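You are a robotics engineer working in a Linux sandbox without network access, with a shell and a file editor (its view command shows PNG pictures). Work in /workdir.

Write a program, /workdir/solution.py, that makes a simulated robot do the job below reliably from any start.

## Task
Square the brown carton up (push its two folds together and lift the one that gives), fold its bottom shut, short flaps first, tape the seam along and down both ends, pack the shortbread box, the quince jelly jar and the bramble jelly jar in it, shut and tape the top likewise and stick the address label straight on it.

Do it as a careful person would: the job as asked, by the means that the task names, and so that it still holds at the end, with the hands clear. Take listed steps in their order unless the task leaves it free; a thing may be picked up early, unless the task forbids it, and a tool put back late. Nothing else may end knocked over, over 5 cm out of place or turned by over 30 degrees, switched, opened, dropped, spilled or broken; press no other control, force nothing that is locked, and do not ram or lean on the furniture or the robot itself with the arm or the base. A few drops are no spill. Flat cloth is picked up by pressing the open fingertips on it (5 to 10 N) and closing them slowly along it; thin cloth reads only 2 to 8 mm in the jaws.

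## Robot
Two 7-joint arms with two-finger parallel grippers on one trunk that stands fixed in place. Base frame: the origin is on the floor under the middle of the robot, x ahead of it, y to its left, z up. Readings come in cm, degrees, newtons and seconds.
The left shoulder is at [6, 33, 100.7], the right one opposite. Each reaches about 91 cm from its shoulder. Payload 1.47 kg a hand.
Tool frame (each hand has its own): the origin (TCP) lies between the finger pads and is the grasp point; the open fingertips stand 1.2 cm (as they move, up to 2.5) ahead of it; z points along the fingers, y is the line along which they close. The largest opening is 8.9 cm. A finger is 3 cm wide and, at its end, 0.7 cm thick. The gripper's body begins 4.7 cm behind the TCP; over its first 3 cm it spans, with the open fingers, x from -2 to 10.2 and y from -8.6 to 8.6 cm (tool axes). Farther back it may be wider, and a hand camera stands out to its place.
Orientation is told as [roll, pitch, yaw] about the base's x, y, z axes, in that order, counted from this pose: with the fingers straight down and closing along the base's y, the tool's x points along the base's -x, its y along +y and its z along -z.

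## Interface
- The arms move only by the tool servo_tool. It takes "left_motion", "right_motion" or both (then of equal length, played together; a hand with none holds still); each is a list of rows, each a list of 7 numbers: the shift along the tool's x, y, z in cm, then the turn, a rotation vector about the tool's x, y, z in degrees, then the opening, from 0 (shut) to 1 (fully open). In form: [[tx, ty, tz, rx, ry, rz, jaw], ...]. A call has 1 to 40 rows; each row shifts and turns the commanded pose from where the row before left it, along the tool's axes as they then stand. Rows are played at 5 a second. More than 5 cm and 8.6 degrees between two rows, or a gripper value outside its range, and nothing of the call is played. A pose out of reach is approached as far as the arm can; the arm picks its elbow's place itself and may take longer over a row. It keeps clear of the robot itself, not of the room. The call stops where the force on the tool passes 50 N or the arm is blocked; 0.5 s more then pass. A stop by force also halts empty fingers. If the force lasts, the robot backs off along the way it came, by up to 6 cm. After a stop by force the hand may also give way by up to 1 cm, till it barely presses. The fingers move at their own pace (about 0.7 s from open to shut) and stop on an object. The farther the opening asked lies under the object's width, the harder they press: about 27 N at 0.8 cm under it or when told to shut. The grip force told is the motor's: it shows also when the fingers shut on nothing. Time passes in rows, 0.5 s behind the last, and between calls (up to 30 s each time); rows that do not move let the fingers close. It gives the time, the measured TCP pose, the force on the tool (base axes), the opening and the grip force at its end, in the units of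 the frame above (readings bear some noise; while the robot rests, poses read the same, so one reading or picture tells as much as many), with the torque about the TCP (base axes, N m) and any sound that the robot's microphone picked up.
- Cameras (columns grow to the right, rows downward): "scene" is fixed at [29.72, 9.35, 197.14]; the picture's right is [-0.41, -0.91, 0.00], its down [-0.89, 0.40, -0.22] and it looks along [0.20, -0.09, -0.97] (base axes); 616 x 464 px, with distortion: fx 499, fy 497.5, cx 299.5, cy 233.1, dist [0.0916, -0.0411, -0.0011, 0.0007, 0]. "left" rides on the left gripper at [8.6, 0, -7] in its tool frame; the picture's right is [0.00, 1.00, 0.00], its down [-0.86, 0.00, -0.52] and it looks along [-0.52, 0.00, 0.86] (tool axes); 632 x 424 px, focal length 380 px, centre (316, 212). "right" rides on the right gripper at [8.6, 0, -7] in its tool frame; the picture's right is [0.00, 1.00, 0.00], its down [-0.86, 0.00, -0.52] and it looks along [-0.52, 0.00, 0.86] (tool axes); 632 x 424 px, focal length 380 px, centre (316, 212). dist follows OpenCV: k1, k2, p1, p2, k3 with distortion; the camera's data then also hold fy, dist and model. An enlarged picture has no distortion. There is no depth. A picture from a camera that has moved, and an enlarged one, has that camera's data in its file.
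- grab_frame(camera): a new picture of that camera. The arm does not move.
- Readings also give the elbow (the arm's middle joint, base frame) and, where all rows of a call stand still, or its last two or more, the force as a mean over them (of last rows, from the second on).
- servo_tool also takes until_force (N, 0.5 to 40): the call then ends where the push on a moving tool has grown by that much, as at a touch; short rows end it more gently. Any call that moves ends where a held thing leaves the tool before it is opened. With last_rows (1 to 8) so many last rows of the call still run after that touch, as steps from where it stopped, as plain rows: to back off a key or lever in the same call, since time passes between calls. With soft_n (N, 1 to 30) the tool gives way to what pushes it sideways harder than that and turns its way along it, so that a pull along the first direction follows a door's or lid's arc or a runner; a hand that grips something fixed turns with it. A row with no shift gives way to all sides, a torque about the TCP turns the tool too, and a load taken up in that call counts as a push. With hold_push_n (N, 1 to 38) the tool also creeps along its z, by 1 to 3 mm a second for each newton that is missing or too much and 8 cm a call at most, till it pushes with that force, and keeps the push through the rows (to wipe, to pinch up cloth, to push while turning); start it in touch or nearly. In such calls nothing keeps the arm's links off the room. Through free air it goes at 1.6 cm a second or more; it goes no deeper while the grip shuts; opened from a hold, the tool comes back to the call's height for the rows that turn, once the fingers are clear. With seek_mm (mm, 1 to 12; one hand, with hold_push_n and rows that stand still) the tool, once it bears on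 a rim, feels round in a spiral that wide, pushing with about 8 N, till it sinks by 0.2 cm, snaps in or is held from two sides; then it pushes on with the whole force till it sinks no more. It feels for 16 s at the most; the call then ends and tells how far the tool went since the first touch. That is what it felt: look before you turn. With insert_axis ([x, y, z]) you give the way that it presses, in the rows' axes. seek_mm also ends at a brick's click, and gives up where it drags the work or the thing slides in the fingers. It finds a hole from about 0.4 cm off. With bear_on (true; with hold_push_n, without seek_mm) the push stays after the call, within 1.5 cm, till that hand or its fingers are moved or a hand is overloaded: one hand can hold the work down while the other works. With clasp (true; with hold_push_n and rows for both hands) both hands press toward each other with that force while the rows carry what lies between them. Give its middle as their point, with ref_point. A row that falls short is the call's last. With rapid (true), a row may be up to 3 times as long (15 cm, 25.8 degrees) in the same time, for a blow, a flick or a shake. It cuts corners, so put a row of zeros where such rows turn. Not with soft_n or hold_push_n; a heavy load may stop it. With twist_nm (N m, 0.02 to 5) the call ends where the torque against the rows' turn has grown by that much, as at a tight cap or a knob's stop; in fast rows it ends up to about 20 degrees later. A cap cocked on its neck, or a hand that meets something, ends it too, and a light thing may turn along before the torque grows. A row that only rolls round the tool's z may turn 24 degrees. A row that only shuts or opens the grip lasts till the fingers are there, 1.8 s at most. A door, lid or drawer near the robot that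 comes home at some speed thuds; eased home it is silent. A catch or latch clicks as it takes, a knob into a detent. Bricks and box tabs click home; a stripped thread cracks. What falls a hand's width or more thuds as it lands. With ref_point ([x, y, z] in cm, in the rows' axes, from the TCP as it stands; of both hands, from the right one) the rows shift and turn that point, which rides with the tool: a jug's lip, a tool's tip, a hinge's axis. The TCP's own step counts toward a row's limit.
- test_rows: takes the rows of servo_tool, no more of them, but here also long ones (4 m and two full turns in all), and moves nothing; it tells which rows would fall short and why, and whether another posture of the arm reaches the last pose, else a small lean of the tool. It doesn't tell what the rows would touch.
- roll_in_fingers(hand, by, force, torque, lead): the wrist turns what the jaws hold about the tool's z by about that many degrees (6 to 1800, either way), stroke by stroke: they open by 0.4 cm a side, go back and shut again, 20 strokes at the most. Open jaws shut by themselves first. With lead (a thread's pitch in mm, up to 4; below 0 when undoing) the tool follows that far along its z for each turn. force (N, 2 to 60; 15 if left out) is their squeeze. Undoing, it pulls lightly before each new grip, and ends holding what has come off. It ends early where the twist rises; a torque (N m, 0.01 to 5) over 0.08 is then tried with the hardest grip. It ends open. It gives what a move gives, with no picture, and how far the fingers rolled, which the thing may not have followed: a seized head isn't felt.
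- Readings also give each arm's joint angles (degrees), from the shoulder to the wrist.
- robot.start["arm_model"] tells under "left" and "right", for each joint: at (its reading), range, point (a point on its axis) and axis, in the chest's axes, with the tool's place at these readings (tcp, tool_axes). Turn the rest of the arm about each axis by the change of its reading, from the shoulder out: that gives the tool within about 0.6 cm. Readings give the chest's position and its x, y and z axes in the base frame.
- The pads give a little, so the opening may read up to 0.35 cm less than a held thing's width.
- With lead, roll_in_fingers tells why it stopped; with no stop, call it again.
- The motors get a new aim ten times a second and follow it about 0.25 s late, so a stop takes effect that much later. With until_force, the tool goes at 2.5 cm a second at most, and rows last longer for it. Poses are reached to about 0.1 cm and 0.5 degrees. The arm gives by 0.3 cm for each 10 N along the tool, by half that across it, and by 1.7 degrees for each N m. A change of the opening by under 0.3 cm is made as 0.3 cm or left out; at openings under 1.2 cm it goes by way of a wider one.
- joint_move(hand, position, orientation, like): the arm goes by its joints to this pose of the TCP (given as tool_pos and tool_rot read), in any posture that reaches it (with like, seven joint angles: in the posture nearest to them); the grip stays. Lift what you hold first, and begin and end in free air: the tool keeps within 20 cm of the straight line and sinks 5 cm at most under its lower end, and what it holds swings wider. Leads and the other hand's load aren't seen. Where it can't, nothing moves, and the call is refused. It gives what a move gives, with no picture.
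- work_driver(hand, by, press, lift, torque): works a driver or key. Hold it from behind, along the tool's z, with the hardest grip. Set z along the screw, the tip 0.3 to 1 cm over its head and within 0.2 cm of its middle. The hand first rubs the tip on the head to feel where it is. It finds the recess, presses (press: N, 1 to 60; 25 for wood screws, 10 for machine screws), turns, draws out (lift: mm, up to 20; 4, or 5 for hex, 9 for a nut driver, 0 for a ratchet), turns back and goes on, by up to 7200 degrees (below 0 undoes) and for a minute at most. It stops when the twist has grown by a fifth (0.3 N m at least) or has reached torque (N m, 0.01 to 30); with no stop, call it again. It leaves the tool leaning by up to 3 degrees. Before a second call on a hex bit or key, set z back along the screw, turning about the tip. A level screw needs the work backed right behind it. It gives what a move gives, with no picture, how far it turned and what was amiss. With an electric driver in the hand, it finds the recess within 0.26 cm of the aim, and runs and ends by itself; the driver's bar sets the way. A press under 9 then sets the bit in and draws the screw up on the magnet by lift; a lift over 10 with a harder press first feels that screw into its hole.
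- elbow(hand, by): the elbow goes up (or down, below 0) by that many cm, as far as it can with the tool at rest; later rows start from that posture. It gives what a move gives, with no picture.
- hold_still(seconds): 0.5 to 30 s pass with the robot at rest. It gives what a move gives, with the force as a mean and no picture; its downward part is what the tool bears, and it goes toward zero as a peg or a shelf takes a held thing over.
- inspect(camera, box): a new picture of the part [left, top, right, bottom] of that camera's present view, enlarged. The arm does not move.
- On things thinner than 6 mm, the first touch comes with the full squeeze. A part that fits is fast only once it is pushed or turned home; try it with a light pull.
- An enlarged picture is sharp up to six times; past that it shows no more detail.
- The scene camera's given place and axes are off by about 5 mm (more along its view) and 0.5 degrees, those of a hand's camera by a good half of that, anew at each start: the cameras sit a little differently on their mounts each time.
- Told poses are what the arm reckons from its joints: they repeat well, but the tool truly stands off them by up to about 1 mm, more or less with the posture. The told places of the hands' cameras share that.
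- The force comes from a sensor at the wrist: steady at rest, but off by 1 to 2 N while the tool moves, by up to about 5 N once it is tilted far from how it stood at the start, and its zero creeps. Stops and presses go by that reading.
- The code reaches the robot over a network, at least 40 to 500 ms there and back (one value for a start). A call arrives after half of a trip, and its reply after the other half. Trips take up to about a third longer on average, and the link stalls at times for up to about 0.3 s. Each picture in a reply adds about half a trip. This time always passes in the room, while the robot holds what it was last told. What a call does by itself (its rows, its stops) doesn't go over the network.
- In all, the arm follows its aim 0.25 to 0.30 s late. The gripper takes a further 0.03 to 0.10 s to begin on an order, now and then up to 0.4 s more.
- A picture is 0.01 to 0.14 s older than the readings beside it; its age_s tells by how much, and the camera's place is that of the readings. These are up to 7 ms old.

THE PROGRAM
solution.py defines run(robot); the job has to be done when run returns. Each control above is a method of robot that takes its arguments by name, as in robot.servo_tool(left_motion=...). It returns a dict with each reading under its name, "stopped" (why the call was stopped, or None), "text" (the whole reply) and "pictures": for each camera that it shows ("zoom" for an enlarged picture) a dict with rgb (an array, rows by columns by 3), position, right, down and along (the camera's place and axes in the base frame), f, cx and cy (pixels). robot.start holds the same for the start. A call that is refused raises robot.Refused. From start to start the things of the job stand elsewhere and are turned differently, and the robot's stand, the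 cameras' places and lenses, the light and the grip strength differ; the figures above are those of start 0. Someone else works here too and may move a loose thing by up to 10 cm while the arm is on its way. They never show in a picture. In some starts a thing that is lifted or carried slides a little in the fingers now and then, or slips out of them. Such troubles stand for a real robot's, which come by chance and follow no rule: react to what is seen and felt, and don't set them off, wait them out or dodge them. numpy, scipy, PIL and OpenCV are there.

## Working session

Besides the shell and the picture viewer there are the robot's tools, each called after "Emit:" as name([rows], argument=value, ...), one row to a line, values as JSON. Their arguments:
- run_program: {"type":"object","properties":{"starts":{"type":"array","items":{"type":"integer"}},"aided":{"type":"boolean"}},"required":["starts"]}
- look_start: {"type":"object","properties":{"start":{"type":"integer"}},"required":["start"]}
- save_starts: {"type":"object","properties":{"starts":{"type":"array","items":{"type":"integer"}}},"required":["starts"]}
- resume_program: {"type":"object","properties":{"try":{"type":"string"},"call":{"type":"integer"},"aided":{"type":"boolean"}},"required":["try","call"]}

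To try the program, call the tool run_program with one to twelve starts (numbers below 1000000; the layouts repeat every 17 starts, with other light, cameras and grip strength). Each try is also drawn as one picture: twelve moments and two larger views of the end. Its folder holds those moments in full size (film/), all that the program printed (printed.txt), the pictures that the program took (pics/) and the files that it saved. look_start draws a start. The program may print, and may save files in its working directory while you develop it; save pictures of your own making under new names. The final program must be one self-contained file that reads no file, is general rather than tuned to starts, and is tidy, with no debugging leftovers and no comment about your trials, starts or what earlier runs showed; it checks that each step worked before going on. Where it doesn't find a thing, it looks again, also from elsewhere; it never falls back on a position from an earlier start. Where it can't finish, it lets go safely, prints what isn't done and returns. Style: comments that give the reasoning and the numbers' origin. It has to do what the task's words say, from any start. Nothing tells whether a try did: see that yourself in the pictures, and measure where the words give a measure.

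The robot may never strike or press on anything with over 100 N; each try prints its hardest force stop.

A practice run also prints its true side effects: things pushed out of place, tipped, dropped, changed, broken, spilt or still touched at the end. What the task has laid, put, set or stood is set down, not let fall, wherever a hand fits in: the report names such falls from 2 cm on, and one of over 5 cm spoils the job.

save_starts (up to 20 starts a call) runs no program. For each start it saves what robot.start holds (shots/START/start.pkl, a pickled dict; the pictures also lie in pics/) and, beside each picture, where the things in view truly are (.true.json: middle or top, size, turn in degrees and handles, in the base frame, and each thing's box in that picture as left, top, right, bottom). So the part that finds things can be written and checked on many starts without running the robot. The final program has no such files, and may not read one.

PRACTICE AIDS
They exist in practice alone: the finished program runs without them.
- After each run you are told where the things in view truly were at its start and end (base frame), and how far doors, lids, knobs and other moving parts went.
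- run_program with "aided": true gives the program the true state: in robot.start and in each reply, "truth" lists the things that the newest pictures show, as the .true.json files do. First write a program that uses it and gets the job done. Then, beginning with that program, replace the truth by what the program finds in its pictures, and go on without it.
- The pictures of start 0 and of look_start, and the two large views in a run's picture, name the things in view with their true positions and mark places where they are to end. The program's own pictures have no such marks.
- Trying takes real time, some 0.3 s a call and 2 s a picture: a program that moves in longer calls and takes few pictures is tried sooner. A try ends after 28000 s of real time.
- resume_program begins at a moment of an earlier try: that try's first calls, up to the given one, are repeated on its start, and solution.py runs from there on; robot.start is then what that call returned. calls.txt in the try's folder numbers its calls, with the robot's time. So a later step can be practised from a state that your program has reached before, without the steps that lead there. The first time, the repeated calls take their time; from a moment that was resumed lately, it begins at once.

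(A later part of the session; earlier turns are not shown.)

```bash
cd /workdir; cat src/p0_head.py src/p1_see.py
```

```text
"""Makes up the flat carton, packs it, tapes it and labels it.

Lengths are in cm, angles in degrees and forces in newtons, in the base frame.
The file has four parts: geometry, seeing, moving, and the steps of the job.

Every step is a look, an action and another look, and is tried afresh if that shows a fault.
Offsets in the waypoints are clearances: 1 to 3 cm before a touch, a few times the cameras'
error; 8 to 20 cm for passing over, a flap's height and more. Rows are 1 cm or less where
a hand bears on something, since a stop comes a row late.
"""
import contextlib
import math
import re
from collections import namedtuple

import cv2
import numpy as np
from scipy.spatial.transform import Rotation

# ---------------------------------------------------------------- geometry

X, Y, UP = np.eye(3)
HANDS = ("left", "right")
SHOULDER = {"left": np.array([6, 33, 100.7]), "right": np.array([6, -33, 100.7])}
FINGERS_DOWN = np.diag([-1.0, 1.0, -1.0])  # the tool's axes at roll, pitch and yaw 0

# The carton, measured on it. Its creases lie in the board's inner face.
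LENGTH, WIDTH, BOARD, FLAP = 21.0, 12.0, 0.35, 6.1
LONG_WALL, SHORT_WALL = 9.1, 8.4  # the short flaps are creased one board lower at each end
OPEN_END = LONG_WALL / 2 + FLAP  # from the walls' middle to the rim of open flaps
SHUT_END = LONG_WALL / 2 + BOARD  # and to the outside of shut ones
SIDE = WIDTH / 2 + BOARD
END = LENGTH / 2 + BOARD


class Failed(Exception):
    """A step did not work and cannot be made good."""


def vec(*values):
    return np.array(values, float)


def unit(v):
    return np.asarray(v, float) / np.linalg.norm(v)


def sind(angle):
    return math.sin(math.radians(angle))


def cosd(angle):
    return math.cos(math.radians(angle))


def wrap(angle, period=360):
    return (angle + period / 2) % period - period / 2


def heading(yaw):
    return vec(cosd(yaw), sind(yaw), 0)


def bearing(v):
    return math.degrees(math.atan2(v[1], v[0]))


def flat_distance(a, b):
    return math.hypot(a[0] - b[0], a[1] - b[1])


def turn(axis, angle):
    return cv2.Rodrigues(unit(axis) * math.radians(angle))[0]


def rpy(roll, pitch, yaw):
    return Rotation.from_euler("xyz", [roll, pitch, yaw], degrees=True).as_matrix() @ FINGERS_DOWN


def frame(z, x):
    """Axes with the given z, and x as near to the given one as can be."""
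    z = unit(z)
    x = unit(x - z * np.dot(x, z))
    return np.column_stack([x, np.cross(z, x), z])


# ---------------------------------------------------------------- seeing
#
# Only the hands' cameras are used: they are the truer ones and can go close.
# Each thing is a set of convex bodies of one colour. Its outline is first slid
# over a plan of the table, and then drawn onto the edges in the pictures.

PLAN_STEP = 0.5
PLAN_X = np.arange(35, 105, PLAN_STEP)  # all that the arms reach, and a margin
PLAN_Y = np.arange(-100, 100, PLAN_STEP)
MOUNT_ERROR = vec(*[math.radians(0.3)] * 3, 0.25, 0.25, 0.5)  # of a hand's camera, as specified


class View:
    """A picture with its pixels sorted by colour."""

    def __init__(self, picture, mount):
        self.mount = mount  # turn and shift that correct the camera's told place; shared
        self.eye = vec(*picture["position"])
        self.axes = np.array([picture[k] for k in ("right", "down", "along")], float)
        self.focal, self.centre = picture["f"], vec(picture["cx"], picture["cy"])
        self.size = picture["rgb"].shape[:2]
        # Log ratios of the channels, less those of the green table top, depend neither on
        # the light's strength nor on its cast. The limits lie midway between the colours.
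        logs = np.log(cv2.GaussianBlur(picture["rgb"].astype(np.float32), (0, 0), 0.8) + 4)
        light, red, blue = logs[..., 1], logs[..., 0] - logs[..., 1], logs[..., 2] - logs[..., 1]
        top = (abs(red + 0.12) < 0.16) & (abs(blue + 0.2) < 0.22) & (red + blue < -0.12) & (light > 3.8)
        if not top.any():
            top[:] = True
        light, red, blue = (c - np.median(c[top]) for c in (light, red, blue))
        self.light, self.red, self.blue = light, red, blue
        table = (red > -0.25) & (red - blue < 0.33) & (red + blue < 0.14) & (blue < 0.16) & (light > -1.2)
        dark = (light < -0.9) & (abs(red) < 0.6) & ~table
        white = (light > 0.3) & (red + blue > 0.08) & (red < 0.4)
        self.masks = {
            "table": table,
            "ground": table | ((red > 0.4) & (red < 0.95) & (blue > -0.36 * red) & (light > -1.5)),  # or the floor
            "dark": dark,
            "card": (red > 0.15) & (red < 0.9) & (blue < -0.42 * red) & (red - blue > 0.33),
            "red": ((red + 2.5 * blue > 0.9) & (red > 0.5) & (light + red > -0.7)
                    | (red > 0.38) & (blue > 0.08) & (light > -0.2)),  # or pink with glare
            "blue": (blue - red > 0.35) & (blue > 0.2) & (red < 0),
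            "green": (red < -0.25) & (blue < 0),
            "white": white,
        }
        for name in ("red", "blue", "white"):  # print and glare count as part of a thing
            mask = cv2.medianBlur(self.masks[name].astype(np.uint8), 3)
            for rim in cv2.findContours(mask, cv2.RETR_EXTERNAL, cv2.CHAIN_APPROX_SIMPLE)[0]:
                hull = cv2.convexHull(rim)
                whole = cv2.contourArea(rim) > 0.8 * cv2.contourArea(hull)
                cv2.drawContours(mask, [hull if whole else rim], -1, 1, cv2.FILLED)
            self.masks[name] = mask > 0
        self.masks["gun"] = self.masks["red"] | ((red - blue > 1.15) & ~dark)  # its handle, hub and orange tape
        # The box is green round white panels, which join its parts where glare has split them.
        green = cv2.medianBlur(self.masks["green"].astype(np.uint8), 3)
        _, patches = cv2.connectedComponents(cv2.dilate(green | self.masks["white"], np.ones((5, 5), np.uint8)))
        for patch in np.unique(patches[green > 0]):
            cv2.fillConvexPoly(green, cv2.convexHull(cv2.findNonZero(green * (patches == patch))), 1)
        self.masks["green"] = green > 0

    def against(self, colour):
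        """Where a thing of that colour surely is not.

        Card bears tape and print and has dark edges; glare may whiten any colour.
        """
        if colour == "card":
            return self.masks["ground"]
        return ~self.masks[colour] & ((self.light < 0.3) | (colour == "white"))

    def project(self, points, mount=None):
        mount = self.mount if mount is None else mount
        local = (points - self.eye) @ self.axes.T
        local = local + np.cross(mount[:3], local) + mount[3:]
        return self.centre - 0.5 + self.focal * local[..., :2] / np.maximum(local[..., 2:], 1)

    def sample(self, image, pixels):
        """The image at these pixels; zero outside the picture."""
        return cv2.remap(image.astype(np.float32), pixels.astype(np.float32), None, cv2.INTER_LINEAR)

    def plan(self, image, height):
        """The image laid onto the plan's grid at that height."""
        grid = np.dstack(np.broadcast_arrays(PLAN_X[:, None], PLAN_Y[None], height))
        return self.sample(image, self.project(grid))


def slab(corner, *edges):
    """A body is given by its corners."""
    return np.array([corner + i * edges[0] + j * edges[1] + k * edges[2]
                     for i in (0, 1) for j in (0, 1) for k in (0, 1)])


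def block(middle, size):
    return slab(vec(*middle) - vec(*size) / 2, *np.diag(size))


def drum(middle, radius, low, high):
    return np.array([vec(*middle, z) + heading(a) * radius for a in range(0, 360, 15) for z in (low, high)])


def carton_bodies(skew, first, second):
    """The twelve panels: x along the carton, z toward the first end, origin between the walls.

    skew is the angle between the walls; first and second are how far the flaps of the two
    ends are folded in, in the order front (-y), +x, back, -x.
    """
    across = heading(skew) * WIDTH
    start = -X * LENGTH / 2 - Y * WIDTH / 2
    corners = [start, start + X * LENGTH, start + X * LENGTH + across, start + across]
    bodies = []
    for i in range(4):
        a, b = corners[i], corners[(i + 1) % 4]
        along = unit(b - a)
        out = vec(along[1], -along[0], 0)
        height = SHORT_WALL if i % 2 else LONG_WALL
        lap, inset = 0.15, 0.22  # a wall runs on past its crease; a flap stops short of it
        bodies.append(slab(a - along * lap - UP * height / 2, b - a + 2 * lap * along, UP * height, out * BOARD))
        for end, angle in ((UP, first[i]), (-UP, second[i])):
            bodies.append(slab(a + along * inset + end * height / 2, b - a - 2 * inset * along,
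                               (end * cosd(angle) - out * sind(angle)) * FLAP,
                               (out * cosd(angle) + end * sind(angle)) * BOARD))
    return bodies


# bodies(*form) gives the bodies over the origin on the table. form holds the expected values
# of what may bend, slack their spread. level is the height at which the plan is searched,
# period the turn after which the thing looks the same (0 if round).
Shape = namedtuple("Shape", "colour bodies level period form slack", defaults=((), ()))
Found = namedtuple("Found", "at yaw form match")


def lying(skew, slack, far_shut=False):
    """The carton on a long wall, its origin under that wall's middle; form: skew, flaps."""
    def bodies(skew, *flaps):
        onto_side = np.array([[1, 0, 0], [0, 0, -1], [0, 1, 0]])
        return [b @ onto_side.T + UP * SIDE for b in carton_bodies(skew, flaps[:4], flaps[4:])]
    flaps = [0] * 4 + [90 * far_shut] * 4
    return Shape("card", bodies, 0.5 + 6 * sind(skew), 360 if far_shut or skew < 80 else 180,
                 (skew, *flaps), (slack, *[0.1 + slack / 4] * 8))


def standing(foot, short=0, far=0, near=0, slack=6):
    """The carton on an end, foot under the walls' middle; form: skew, upper flaps, lower flaps."""
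    def bodies(skew, *flaps):
        return [b - X * WIDTH / 2 * cosd(skew) + UP * foot for b in carton_bodies(skew, flaps[:4], flaps[4:])]
    lower, give = (90, 0.1) if foot == SHUT_END else (0, 2)
    return Shape("card", bodies, foot, 180, (90, near, short, far, short, *[lower] * 4),
                 (1.5, *[slack] * 4, *[give] * 4))


def label_at(height, droop=0, slack=0.1):
    """The label with its middle at that height and its +x end hanging down; form: height, droop."""
    def bodies(height, droop):
        return [block((0, 0, 0), (10, 5.6, 0.02)) @ turn(Y, droop).T + UP * height]
    return Shape("white", bodies, height, 360 if droop else 180, (height, droop), (slack, 10 * slack))


def gun_stance(roll, pitch, height):
    """The gun rolled about its length and with its nose raised, its origin under the middle of its
    tape roll, which is that high; form: roll, pitch, height."""
    parts = (block((-12.2, -2.8, 0), (12.8, 1.9, 2.6)), drum((0, 0), 5.35, -2.45, 2.45),  # handle and roll
             drum((10.5, -6.0), 1.2, -2.45, 2.45),  # the roller, and the tape that runs to it
             slab(vec(4.1, 3.4, -2.4), vec(7.3, -8.6, 0), UP * 4.8, X * 0.02))

    def bodies(roll, pitch, height):
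        return [part @ (turn(Y, -pitch) @ turn(X, roll)).T + UP * height for part in parts]
    return Shape("gun", bodies, height, 360, (roll, pitch, height), (4, 8, 0.3))


# The other things, measured on them. The gun's origin is under the middle of its handle.
FLAT, SQUARED, SEALED = lying(2, 0.5), lying(85, 5), standing(SHUT_END, 90, 90, 90, 3)
HUB = vec(12.95, 2.78, 5.45)  # the top of the tape roll's red middle
GUN = Shape("red", lambda: [block((0.6, 0, 2.9), (12.8, 1.9, 2.6)), drum(HUB[:2], 3.58, HUB[2] - 0.1, HUB[2])], 5, 360)
# After a fall it lies flat or stands on either edge, with its tail on the table or on another thing.
GUN_STANCES = [gun_stance(*form) for form in (
    (0, 0, 2.9), (-90, 22, 5.35), (-90, 0, 5.35), (90, 7, 5.9), (90, -20, 6.1))]
LABEL = label_at(7.5)  # on its stand
SHORTBREAD = Shape("green", lambda: [block((0, 0, 2.25), (11, 5, 4.5))], 3, 180)
QUINCE, BRAMBLE = (Shape(c, lambda: [drum((0, 0), 2.25, 5.0, 6.0)], 5.5, 0) for c in ("red", "blue"))  # their lids


def fallen_lid(colour):
    """The lid of a jar that lies on its side, with its axis along x."""
    return Shape(colour, lambda: [drum((0, 0), 2.25, -0.5, 0.5) @ turn(Y, 90) + UP * 2.6], 3, 180)


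def placed(shape, table, x, y, yaw, *form):
    spin = turn(UP, yaw).T
    return [b @ spin + vec(x, y, table) for b in shape.bodies(*form)]


def silhouette(size, outlines):
    mask = np.zeros(size, np.uint8)
    for points in outlines:
        cv2.fillConvexPoly(mask, cv2.convexHull(np.round(points * 16).astype(np.int32)), 1, shift=4)
    return mask


def search_plan(views, shape, table, guess, yaws, radius):
    """The x, y and yaw at which the thing's colour best fills its outline and ends at it."""
    level = table + shape.level
    evidence = []
    for view in views:
        mine = view.masks[shape.colour]
        hidden = view.masks["dark"] & ~mine & (shape.colour != "white")  # behind a finger
        evidence.append(view.plan(np.where(mine, 1, -1) * ~hidden, level))
    witnesses = sum(view.plan(np.ones(view.size), level) for view in views)
    allowed = np.hypot(PLAN_X[:, None] - guess[0], PLAN_Y[None] - guess[1]) < radius
    half = 60  # cells; the flat carton reaches 25 cm from its origin
    best = (-np.inf,)
    for yaw in yaws:
        bodies = placed(shape, table, *guess[:2], yaw, *shape.form)
        score = 0
        for view, seen in zip(views, evidence):
            cast = [view.eye + (b - view.eye) * (level - view.eye[2]) / (b[:, 2:] - view.eye[2]) for b in bodies]
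            inner = silhouette((2 * half + 1,) * 2, [(c[:, 1::-1] - guess[1::-1]) / PLAN_STEP + half for c in cast])
            ring = cv2.dilate(inner, np.ones((5, 5), np.uint8)) - inner
            pattern = (inner / inner.sum() - ring / ring.sum()).astype(np.float32)
            score = score + cv2.filter2D(seen, -1, pattern, borderType=cv2.BORDER_CONSTANT)
        score /= np.maximum(1, cv2.filter2D(witnesses, -1, abs(pattern) / 2))  # the mean over the views
        i, j = np.unravel_index(np.argmax(np.where(allowed, score, -np.inf)), allowed.shape)
        best = max(best, (score[i, j], PLAN_X[i], PLAN_Y[j], yaw))
    return vec(*best[1:])


def edge_matches(view, shape, bodies, span):
    """Points on the outline (as weights on the bodies' corners), their outward normals, and how
    many pixels out from each the picture's edge lies (nan where there is none within span)."""
    outlines = [view.project(b) for b in bodies]
    corners = np.vstack(outlines)
    weights, normals, first = [], [], 0
    for points in outlines:
        hull = cv2.convexHull(points.astype(np.float32), returnPoints=False).ravel() + first
        for i, j in zip(hull, np.roll(hull, -1)):
            step = corners[j] - corners[i]
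            count = int(np.clip(np.linalg.norm(step) / 4 + 0.5, 0, 100))
            for share in (np.arange(count) + 0.5) / max(count, 1):
                row = np.zeros(len(corners))
                row[[i, j]] = 1 - share, share
                weights.append(row)
                normals.append(unit(step) @ [[0, -1], [1, 0]])
        first += len(points)
    weights, normals = np.reshape(weights, (-1, len(corners))), np.reshape(normals, (-1, 2))
    if len(weights):
        beyond = (weights @ corners)[:, None] + normals[:, None] * vec(2, 4)[:, None]
        free = view.sample(1 - silhouette(view.size, outlines), beyond).min(1) > 0.6
        weights, normals = weights[free], normals[free]
    if not len(weights):
        return weights, normals, np.zeros(0)
    steps = np.arange(-span - 3, span + 4.0)
    lines = (weights @ corners)[:, None] + normals[:, None] * steps[:, None]
    mine = view.sample(view.masks[shape.colour], lines)
    rest = view.sample(view.against(shape.colour), lines)
    edge = ((rest[:, 3:-3] < 0.5) & (rest[:, 4:-2] >= 0.5) & (rest[:, 6:] >= 0.5)
            & (np.maximum(mine[:, :-6], mine[:, 2:-4]) > 0.5))
    where = steps[3:-3] + (0.5 - rest[:, 3:-3]) / np.maximum(rest[:, 4:-2] - rest[:, 3:-3], 1e-3)
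    where = np.where(edge, where, np.inf)
    offsets = where[np.arange(len(where)), np.argmin(abs(where), 1)]
    return weights, normals, np.where(np.isfinite(offsets), offsets, np.nan)


def agreement(views, shape, bodies):
    """Near 1 if the colour fills the outline and ends there, to 0.3 cm; parts out of view count against it."""
    right = wrong = in_view = 0
    for view in views:
        outlines = [view.project(b) for b in bodies]
        corners = np.vstack(outlines)
        in_view += np.mean(np.all((corners > 0) & (corners < view.size[::-1]), 1))
        inside = silhouette(view.size, outlines)
        cm = view.focal / np.linalg.norm(bodies[0].mean(0) - view.eye)
        depth, gap = (cv2.distanceTransform(m, cv2.DIST_L2, 3) / cm for m in (inside, 1 - inside))
        mine = view.masks[shape.colour]
        hidden = view.masks["dark"] & ~mine
        right += np.sum(mine & (depth > 0))
        wrong += (np.sum(view.against(shape.colour) & ~hidden & (depth > 0.3)) + np.sum(mine & (gap > 0.3) & (gap < 2))
                  + 0.1 * np.sum(hidden & (depth > 0.3)))
    return min(1, in_view) * right / max(1, right + 5 * wrong)


def fit(views, shape, table, pose, mounts=()):
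    """Draws the outline onto the pictures' edges by robust least squares, from pose on.

    The given camera mounts are fitted along with it and corrected in place.
    """
    own = 3 + len(shape.form)
    values = np.concatenate([pose, shape.form, *mounts])
    prior = np.concatenate([pose, shape.form, np.zeros(6 * len(mounts))])
    spread = np.concatenate([[5, 5, 20], shape.slack, *[MOUNT_ERROR] * len(mounts)])

    def projected(values):
        corners = np.vstack(placed(shape, table, *values[:own]))
        trial = {id(m): values[own + 6 * k:own + 6 * k + 6] for k, m in enumerate(mounts)}
        return [view.project(corners, trial.get(id(view.mount))) for view in views]

    for span in (18, 14, 10, 7, 5, 4, 3, 3):  # pixels, from the plan's coarseness down to the edges' blur
        bodies = placed(shape, table, *values[:own])
        matches = [edge_matches(view, shape, bodies, span) for view in views]
        offsets = np.concatenate([m[2] for m in matches])
        seen = np.isfinite(offsets)
        if seen.sum() < 12:
            return Found(vec(*values[:2], table), values[2], values[3:own], 0.0)

        def outward(values):
            return np.concatenate([np.sum(w @ p * n, 1) for (w, n, _), p in zip(matches, projected(values))])[seen]

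        base = outward(values)
        slope = np.array([outward(values + d) - base for d in np.diag(spread * 1e-3)]).T * 1e3
        step = np.zeros(len(values))
        for _ in range(4):
            # Neighbours on one edge share their error, so each counts as good to 2 pixels only.
            trust = 1 / (1 + ((offsets[seen] - slope @ step) / (span / 3)) ** 2) / 2 ** 2
            step = np.linalg.solve(slope.T * trust @ slope + np.eye(len(step)),
                                   slope.T * trust @ offsets[seen] + (prior - values) / spread)
        values = values + step * spread
        for k, mount in enumerate(mounts):
            mount[:] = values[own + 6 * k:own + 6 * k + 6]
    match = agreement(views, shape, placed(shape, table, *values[:own]))
    return Found(vec(*values[:2], table), values[2], values[3:own], match)


def find(views, shape, table, guess, yaw=0, radius=200, yaw_range=180):
    """Looks for the thing within radius of guess and yaw_range of yaw: coarsely, finely, then by its edges."""
    reach = min(yaw_range, shape.period / 2)
    x, y, yaw = search_plan(views, shape, table, guess, yaw + np.arange(-reach, reach + 1, 10), radius)
    yaws = yaw + np.arange(-6, 7, 3) if shape.period else [0]
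    return fit(views, shape, table, search_plan(views, shape, table, vec(x, y), yaws, 5))
```

```bash
cd /workdir; cat src/mk; cat src/dbg.py; cat src/x13.py; cat src/lg; ls src
```

```text
#!/usr/bin/env python3
"""mk [final] | mk [last=N] [from=RUNDIR:N] [extra.py]"""
import sys, os, glob, py_compile
os.chdir('/workdir/src')
s = ''.join(open(f).read() for f in sorted(glob.glob('p[0-9]_*.py')))
if 'final' not in sys.argv:
    cfg = ''; extra = ''
    for a in sys.argv[1:]:
        if a.startswith('last='): cfg += f'LAST = {a[5:]}\n'
        elif a.startswith('from='):
            *d, n = a[5:].split(':'); d = glob.glob('/workdir/runs/' + ('_start'.join(d) if len(d) > 1 else d[0] + '*'))[0]; st = open(f'{d}/state{n}.txt').read()
            cfg += f'FIRST = {n}\nSTATE = {st}\n'; print(os.path.basename(d), 'call', eval(st)[1])
        else: extra += open(a).read()
    s += open('dbg.py').read().replace('#CONFIG\n', cfg) + extra
open('/workdir/solution.py', 'w').write(s); py_compile.compile('/workdir/solution.py', doraise=True)


# ======================= development overlay =======================
import json, pickle, base64, traceback, time
from PIL import Image
FIRST, LAST, STATE = 0, 99, None
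#CONFIG
def log(*a):
    with open('log.txt', 'a') as f: print(*a, file=f)
class Spy:
    def __init__(s, r): s.r = r; s.start = r.start; s.Refused = r.Refused; s.n = 0; s.T = {}; s.pic = 0; s.t = 0
    def __getattr__(s, name):
        def call(**kw):
            import sys
            fr = sys._getframe(1); who = []
            while fr and len(who) < 2:
                if fr.f_code.co_name not in ('move', 'go', 'shift', 'grip', 'approach', 'picture', 'look', 'travel', 'ready', '<listcomp>', '<lambda>', 'roll', 'press'): who.append(f'{fr.f_code.co_name}:{fr.f_lineno}')
                fr = fr.f_back
            try: r = getattr(s.r, name)(**kw)
            except s.Refused as e: s.n += 1; log(s.n, 'REFUSED', name, who, e); raise
            s.n += 1; f = lambda a, n=1: ','.join(f'{x:.{n}f}' for x in a)
            if name == 'grab_frame':
                p = r['pictures'][kw['camera']]; nm = f'v{s.n:03d}_{kw["camera"]}'
                json.dump({k: (v.tolist() if hasattr(v, 'tolist') else v) for k, v in p.items() if k != 'rgb'} | {'truth': r.get('truth')}, open(nm + '.json', 'w')); Image.fromarray(p['rgb']).save(nm + '.png')
                s.T.update({t['name']: t for t in r.get('truth') or []}); log(s.n, 'PIC', nm, who[0])
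                return r
            hands = [h for h in HANDS if h + '_motion' in kw or kw.get('hand') == h]
            extra = [l[:150] for l in r['text'].split('\n') if not l.startswith(('left_', 'right_', 'chest', 't:', 'left joints', 'right joints', 'stops so far', 'hardest'))]
            log(s.n, f"[{r['t']:.0f}]", who[0], *[f"{h[0].upper()} {f(r[h+'_tool_pos'])} F {f(r[h+'_ft_force'], 0)} w{r[h+'_grip_width']:.1f} j {f(r[h+'_joint angles'], 0)}" for h in hands], *[e.replace('the force on the tool changed by as much as was asked; the commanded pose now is', 'TOUCH').replace('; the commanded pose is now the measured one', '') for e in extra])
            return r
        return call
_find, _fit = find, fit
SPY = None
def fit(views, shape, table, pose, *a, **kw):
    r = _fit(views, shape, table, pose, *a, **kw)
    log('   FIT', shape.colour, f'lv{shape.level:.1f}', np.round(shape.form[:3], 0).tolist(), '->', np.round(r.at[:2], 2).tolist(), round(r.yaw, 1), np.round(r.form, 1 if len(r.form) < 5 else 0).tolist(), f'm{r.match:.2f}')
    return r
_see = Job.see_carton
def see(self, *shapes):
    try: return _see(self, *shapes)
    finally:
        c = SPY.T.get('brown carton')
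        if c: log('   TRUE', c['centre'], c['yaw'], c['tilt'], *[''.join(w[0] for w in k.split()[2:]) + f"={t['now']:.0f}" for k, t in sorted(SPY.T.items()) if 'now' in t and abs(t['now']) > 2.5])
        SPY.T.clear()
Job.see_carton = see
_wd = Job.withdraw
def wd(self):
    import sys
    e = sys.exc_info()[1]
    if e: log('!! ', type(e).__name__, e, [f'{f.name}:{f.lineno}' for f in traceback.extract_tb(e.__traceback__)][-4:])
    _wd(self)
Job.withdraw = wd
_steps = Job.steps
def dump(job):
    d = dict(table=job.table, mounts=job.mounts, free=np.packbits(job.free).tobytes(), goods={g.name: tuple(f) for g, f in job.goods.items()}, **{k: tuple(getattr(job, k)) for k in ('carton', 'gun', 'label')})
    d['extra'] = {k: tuple(v) for k, v in vars(job).items() if isinstance(v, Found) and k not in d}
    return base64.b85encode(__import__('zlib').compress(pickle.dumps(d))).decode()
def restore(job, text):
    d = pickle.loads(__import__('zlib').decompress(base64.b85decode(text)))
    job.table, job.mounts = d['table'], d['mounts']
    job.free = np.unpackbits(np.frombuffer(d['free'], np.uint8)).reshape(len(PLAN_X), -1) > 0
    job.goods = {g: Found(*d['goods'][g.name]) for g in GOODS if g.name in d['goods']}
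    for k in ('carton', 'gun', 'label'): setattr(job, k, Found(*d[k]))
    for k, v in d['extra'].items(): setattr(job, k, Found(*v))
    for h in HANDS: job.arms.aim[h] = job.arms.aim[h]._replace(jaw=min(1, job.arms.width(h) / STROKE))
def steps(self):
    if STATE: restore(self, STATE[0]); SPY.n = STATE[1]
    def wrapped(i, name, f):
        def g():
            log('=====', i, name, 'call', SPY.n)
            if i: open(f'state{i}.txt', 'w').write(repr((dump(self), SPY.n)))
            f()
            if i == LAST: open(f'state{i+1}.txt', 'w').write(repr((dump(self), SPY.n)))
            if i == 1: log('   MOUNTS', round(self.table, 2), *[(np.degrees(m[:3]).round(2).tolist(), m[3:].round(2).tolist()) for m in self.mounts.values()])
        return name, g
    return [wrapped(i, *s) for i, s in enumerate(_steps(self)) if FIRST <= i <= LAST]
Job.steps = steps
_run = run
def run(robot):
    global SPY
    SPY = Spy(robot); _run(SPY); log('===== end', SPY.n)
_ha = Job.see_handle
def ha(self):
    a = _ha(self); P = self.arms.measured('right'); t = SPY.T.get('red tape gun')
    log('   HANDLE', np.round(a, 2).tolist(), t and np.concatenate([P.axes.T @ (vec(*c) - P.at) for c in (t['centre'], t['handles'][0])]).round(1).tolist()); return a
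Job.see_handle = ha
def steps(self):
    restore(self, STATE[0]); SPY.n = STATE[1]
    stances = (standing(OPEN_END, 86, 50, 50), standing(OPEN_END, 90, 90, 90, 3))
    arms = self.arms
    def knock(x, y, yaw):
        sgn = 1 if yaw > -90 else -1
        self.bring(stances, vec(62, 8, self.table), -90 + 45 * sgn)
        a, b, f = self.carton.at + UP * 11.4, vec(x, y, self.table + 11.4), self.carton.yaw - 90 * sgn
        def st(s, up, gap): return {h: within_reach(h, shifted(clasp(a + (b - a) * s, f + (yaw - 90 * sgn - f) * s, gap + SIDE - END, 55, 28)[h], UP * up)) for h in HANDS}
        arms.move(**together([st(0, 18, 4), st(0, 10, 3), st(0, 3, 2.5), st(0, 0, 1.5)]), step=2)
        self.squeeze(st(0, 0, -.7))
        arms.move(**together([st(s, 1, -.7) for s in np.linspace(0, 1, 6)] + [st(1, -.1, -.7), st(1, 0, 2), st(1, 18, 4)]), step=1)
        self.carton = self.carton._replace(at=vec(x, y, self.table)); self.views = []
    def go():
        for k in ((70, 18, -28), (69, 5, -155)):
            knock(*k); log('==== knocked', k)
            self.bring(stances); log('==== brought')
    return [('bring', go)]
Job.steps = steps
#!/bin/bash
# lg RUN [pattern] : summary of a run's log; lg RUN from to : calls
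d=/workdir/runs/${1/:/_start}; [ -d "$d" ] || d=$(ls -d /workdir/runs/$1* | tail -1)
if [[ "$2" =~ ^[0-9]+$ ]]; then awk -v a=$2 -v b=$3 '$1 ~ /^[0-9]+$/ {n=$1} n>=a && n<=b' $d/log.txt | if [ -z "$4" ]; then sed -E 's/ j [-0-9,]+//g'; else cat; fi | cut -c1-230
else grep -E "${2:-=====|FIT|TRUE|!!|MOUNT|REFUSED|leant|reach|blocked|limit|thud}" $d/log.txt | sed -E 's/ j [-0-9,]+//g' | cut -c1-230; fi
dbg.py
gl
lg
mk
p0_head.py
p1_see.py
p2_move.py
p3_job.py
sm
x1.py
x10.py
x11.py
x12.py
x13.py
x14.py
x2.py
x3.py
x4.py
x5.py
x6.py
x7.py
x8.py
x9.py
```

```bash
cd /workdir; src/lg 116:222 505 640 j | grep -v "FIT card" | cut -c1-200 | head -90; cat runs/116_start222/printed.txt | tail -20 | cut -c1-300
```

```text
505 [1172] run_tape:1759 R 42.6,32.5,89.1 F 0,-1,-5 w2.2 j 66,75,19,65,40,-69,-120
506 [1173] bear:1689 R 42.8,32.2,89.1 F -1,0,-5 w2.2 j 66,75,19,67,40,-70,-119 heard: rip
507 [1174] bear:1689 R 42.8,32.0,89.1 F -4,5,-4 w2.2 j 65,74,20,68,39,-70,-118
508 [1175] run_tape:1763 R 42.8,32.0,88.0 F -3,4,-4 w2.2 j 65,76,19,67,39,-70,-117 heard: rip
509 [1176] run_tape:1763 R 42.8,32.0,87.0 F -4,5,-4 w2.2 j 66,77,19,65,38,-70,-117
510 [1180] run_tape:1768 R 45.6,28.2,94.9 F 0,-1,-5 w2.2 j 52,62,30,85,34,-72,-96 heard: rip
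511 [1182] run_tape:1768 R 47.3,26.0,97.4 F 0,-1,-5 w2.2 j 46,56,33,92,32,-71,-87
512 [1184] run_tape:1768 R 48.1,24.7,98.4 F 1,-1,-5 w2.2 j 43,54,35,96,32,-71,-82
513 [1185] run_tape:1768 R 49.0,23.5,99.3 F -0,1,-5 w2.2 j 39,52,37,99,30,-70,-76 heard: snap
514 [1188] run_tape:1772 R 44.0,30.6,93.0 F 1,-1,-5 w2.2 j 59,66,25,77,37,-71,-103
515 [1193] run_tape:1775 L 52.0,56.1,112.1 F -0,-0,1 w8.9 j -39,-6,8,105,12,65,-35
516 [1197] run_tape:1776 R 56.8,12.6,115.1 F 1,-1,-5 w2.2 j 8,26,52,113,30,-48,-52
517 [1199] return_gun:1651 R 66.0,-17.8,115.9 F 0,-1,-5 w2.2 j -40,13,57,132,-1,-49,-10
518 [1202] return_gun:1654 R 66.0,-17.7,100.2 F 1,-1,-1 w0.0 j -26,41,46,132,-5,-71,-27 heard: thud stopped in row 7 (right hand): the held thing left the tool
!!  Dropped the right hand lost what it held ['return_gun:1654', 'go:578', 'move:555', 'note:519']
519 [1203] withdraw:886 L 55.0,31.1,106.0 F 0,0,0 w8.9 j -1,2,4,99,-0,79,2
520 [1207] withdraw:886 R 55.0,-31.0,106.0 F -0,-0,-0 w0.0 j -4,2,6,99,-0,79,3
521 [1212] find_gun:1492 R 61.6,-21.0,97.1 F 0,-1,-0 w0.0 j 5,20,9,91,-3,70,-164
522 [1214] find_gun:1492 R 61.6,-21.0,97.1 F -0,-0,0 w8.9 j 5,20,9,91,-3,70,-164
523 PIC v523_right find_gun:1493
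   FIT red lv5.0 [] -> [67.86, -19.36] -2.5 [] m0.16
524 [1219] overviews:781 R 46.8,-30.0,113.0 F 0,-0,0 w8.9 j 10,-45,-4,147,-13,34,15
525 PIC v525_right overviews:781
526 [1221] overviews:781 R 55.0,-31.0,106.0 F -0,-0,-0 w8.9 j 4,2,-1,99,0,79,2
   FIT gun lv2.9 [0.0, 0.0, 3.0] -> [81.44, -17.1] 139.2 [1.7, 2.3, 2.6] m0.65
   FIT gun lv5.3 [-90.0, 22.0, 5.0] -> [79.71, -17.61] 149.9 [-85.5, 13.6, 5.3] m0.47
   FIT gun lv5.3 [-90.0, 0.0, 5.0] -> [79.66, -18.24] 129.0 [-85.8, -3.7, 5.4] m0.45
   FIT gun lv5.9 [90.0, 7.0, 6.0] -> [78.59, -18.29] -78.5 [89.5, -1.9, 5.9] m0.29
   FIT gun lv6.1 [90.0, -20.0, 6.0] -> [78.18, -17.87] 47.0 [90.5, -25.2, 6.1] m0.24
527 [1226] search_gun:1516 R 71.5,-23.1,101.3 F 0,-1,0 w8.9 j 39,15,-29,112,52,10,-28
528 PIC v528_right search_gun:1516
529 [1229] search_gun:1516 R 55.0,-31.0,106.0 F -0,-0,0 w8.9 j 7,2,-5,99,0,79,2
530 [1232] search_gun:1516 R 71.5,-12.5,101.2 F 0,-0,-0 w8.9 j 41,20,-24,102,-42,24,51
531 PIC v531_right search_gun:1516
532 [1236] search_gun:1516 R 55.0,-31.0,105.9 F 0,-0,0 w8.9 j 6,2,-4,99,0,78,2
   FIT gun lv2.9 [0.0, 0.0, 3.0] -> [81.16, -17.1] 138.3 [-1.2, -0.5, 2.7] m0.80
   FIT gun lv5.3 [-90.0, 22.0, 5.0] -> [81.92, -18.81] 151.5 [-80.5, 23.5, 5.4] m0.33
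   FIT gun lv5.3 [-90.0, 0.0, 5.0] -> [80.47, -17.64] 149.1 [-77.6, 13.4, 5.2] m0.26
   FIT gun lv5.9 [90.0, 7.0, 6.0] -> [81.47, -17.77] 150.4 [88.4, 1.1, 6.1] m0.25
   FIT gun lv6.1 [90.0, -20.0, 6.0] -> [80.53, -16.89] 149.2 [87.0, -4.2, 5.8] m0.25
533 [1242] fetch_gun:1578 R 72.3,-19.6,98.5 F 0,-1,-0 w8.9 j -22,22,33,109,-59,11,62
534 PIC v534_right fetch_gun:1578
535 [1245] fetch_gun:1578 R 55.0,-31.0,106.0 F -0,-0,-0 w8.9 j -1,2,3,99,0,78,2
   FIT red lv5.0 [] -> [92.66, -23.58] 138.6 [] m0.87
536 [1248] fetch_gun:1590 R 80.4,-16.2,102.1 F 0,-1,-0 w8.9 j 20,46,-19,51,28,62,48
537 [1249] fetch_gun:1590 R 80.4,-16.2,102.1 F 0,-1,-0 w4.9 j 20,46,-19,51,28,62,48
538 [1258] fetch_gun:1591 R 80.4,-16.2,82.9 F 0,-0,-0 w4.9 j 18,61,-16,52,28,55,46
539 [1259] fetch_gun:1592 R 80.5,-16.3,82.5 F -1,-0,2 w4.9 j 18,61,-16,52,28,54,46
540 [1260] fetch_gun:1592 R 80.5,-16.3,82.5 F -3,-1,7 w5.0 j 18,62,-16,52,28,54,47
541 [1261] fetch_gun:1592 R 80.5,-16.4,82.0 F -2,-2,5 w5.0 j 18,62,-16,52,28,54,46
542 [1262] fetch_gun:1592 R 80.5,-16.5,81.3 F -1,-2,4 w5.1 j 18,62,-16,53,28,53,46
543 [1263] fetch_gun:1592 R 80.5,-16.4,81.0 F -2,-2,6 w5.2 j 18,63,-15,53,29,53,46
!!  Setback what was to be pressed gave way ['gun_is_home:1803', 'find_gun:1499', 'fetch_gun:1592', 'press:605']
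544 [1264] withdraw:881 R 79.7,-17.1,85.8 F 0,-0,-0 w4.9 j 18,56,-16,56,28,56,46 stopped in row 3 (right hand): the held thing left the tool
545 [1268] withdraw:881 L 55.0,31.0,106.0 F 0,0,0 w8.9 j -1,2,4,99,-0,79,2 R 76.9,-17.6,101.9 F 0,-0,-0 w4.9 j 18,45,-17,50,24,73,51
546 [1270] withdraw:886 R 55.0,-31.0,105.9 F 0,0,0 w4.9 j 4,2,-2,99,0,79,2
547 [1272] find_gun:1492 R 71.5,-19.1,97.2 F -0,-0,-0 w4.9 j 11,45,1,51,-1,84,7
548 [1275] find_gun:1492 R 71.5,-19.0,97.2 F 0,-0,0 w8.9 j 11,45,1,51,-1,84,7
549 PIC v549_right find_gun:1493
   FIT red lv5.0 [] -> [66.0, -18.0] 144.9 [] m0.00
550 [1279] overviews:781 R 46.8,-30.0,113.0 F 0,-0,-0 w8.9 j 6,-45,-1,147,-8,33,10
551 PIC v551_right overviews:781
552 [1281] overviews:781 R 55.0,-31.0,106.0 F -0,-0,0 w8.9 j 4,2,-1,99,0,79,2
   FIT gun lv2.9 [0.0, 0.0, 3.0] -> [82.49, -16.34] 138.9 [2.0, 2.0, 2.6] m0.65
   FIT gun lv5.3 [-90.0, 22.0, 5.0] -> [80.69, -17.58] -159.5 [-84.3, 11.9, 5.3] m0.31
   FIT gun lv5.3 [-90.0, 0.0, 5.0] -> [80.53, -17.58] 126.8 [-88.7, -2.8, 5.3] m0.45
   FIT gun lv5.9 [90.0, 7.0, 6.0] -> [79.55, -17.6] -79.0 [90.0, -1.6, 5.9] m0.28
   FIT gun lv6.1 [90.0, -20.0, 6.0] -> [78.96, -17.07] 47.5 [92.9, -29.1, 6.1] m0.25
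553 [1286] search_gun:1516 R 72.5,-22.4,101.3 F 0,-1,-1 w8.9 j 40,18,-31,110,52,11,-26
554 PIC v554_right search_gun:1516
555 [1289] search_gun:1516 R 55.0,-31.1,106.0 F 0,-0,0 w8.9 j 4,2,-2,100,0,78,2
556 [1291] search_gun:1516 R 72.6,-11.7,101.1 F -0,-0,-0 w8.9 j 39,22,-20,98,-42,26,50
557 PIC v557_right search_gun:1516
558 [1294] search_gun:1516 R 55.0,-31.0,106.0 F 0,0,0 w8.9 j 6,2,-4,99,0,79,2
   FIT gun lv2.9 [0.0, 0.0, 3.0] -> [82.12, -16.36] 138.2 [-1.4, -0.4, 2.9] m0.80
   FIT gun lv5.3 [-90.0, 22.0, 5.0] -> [83.01, -18.14] 151.8 [-80.7, 22.9, 5.3] m0.33
   FIT gun lv5.3 [-90.0, 0.0, 5.0] -> [81.62, -16.9] 148.8 [-77.0, 13.6, 5.1] m0.27
   FIT gun lv5.9 [90.0, 7.0, 6.0] -> [82.46, -17.05] 150.6 [90.3, 0.9, 6.0] m0.25
   FIT gun lv6.1 [90.0, -20.0, 6.0] -> [81.52, -16.25] 149.2 [87.2, -3.1, 6.0] m0.25
559 [1300] fetch_gun:1578 R 73.2,-18.9,98.5 F 0,-0,-0 w8.9 j -19,23,30,106,-57,12,61
560 PIC v560_right fetch_gun:1578
561 [1303] fetch_gun:1578 R 55.0,-31.0,106.0 F 0,-0,0 w8.9 j -3,2,5,100,-0,78,3
   FIT red lv5.0 [] -> [93.62, -22.87] 138.5 [] m0.85
562 [1305] fetch_gun:1590 R 81.4,-15.6,102.0 F -0,-0,0 w8.9 j 19,47,-18,51,28,59,46
563 [1306] fetch_gun:1590 R 81.4,-15.6,102.0 F -0,-0,-0 w4.9 j 19,47,-18,52,28,58,45
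564 [1315] fetch_gun:1591 R 81.4,-15.6,82.9 F -0,-0,-0 w4.9 j 18,62,-15,52,28,51,44
565 [1316] fetch_gun:1592 R 81.4,-15.6,82.6 F -0,-1,2 w4.9 j 18,62,-15,52,28,51,44
566 [1317] fetch_gun:1592 R 81.4,-15.6,82.6 F -3,-1,7 w5.0 j 18,62,-15,52,28,51,44
567 [1318] fetch_gun:1592 R 81.4,-15.7,81.9 F -2,-2,4 w5.0 j 18,63,-15,52,28,50,44
568 [1319] fetch_gun:1592 R 81.4,-15.7,81.3 F -1,-2,4 w5.1 j 18,63,-15,53,28,50,44
Stopped, since what was to be pressed gave way. Not done: taping the top, sticking the label on.
```

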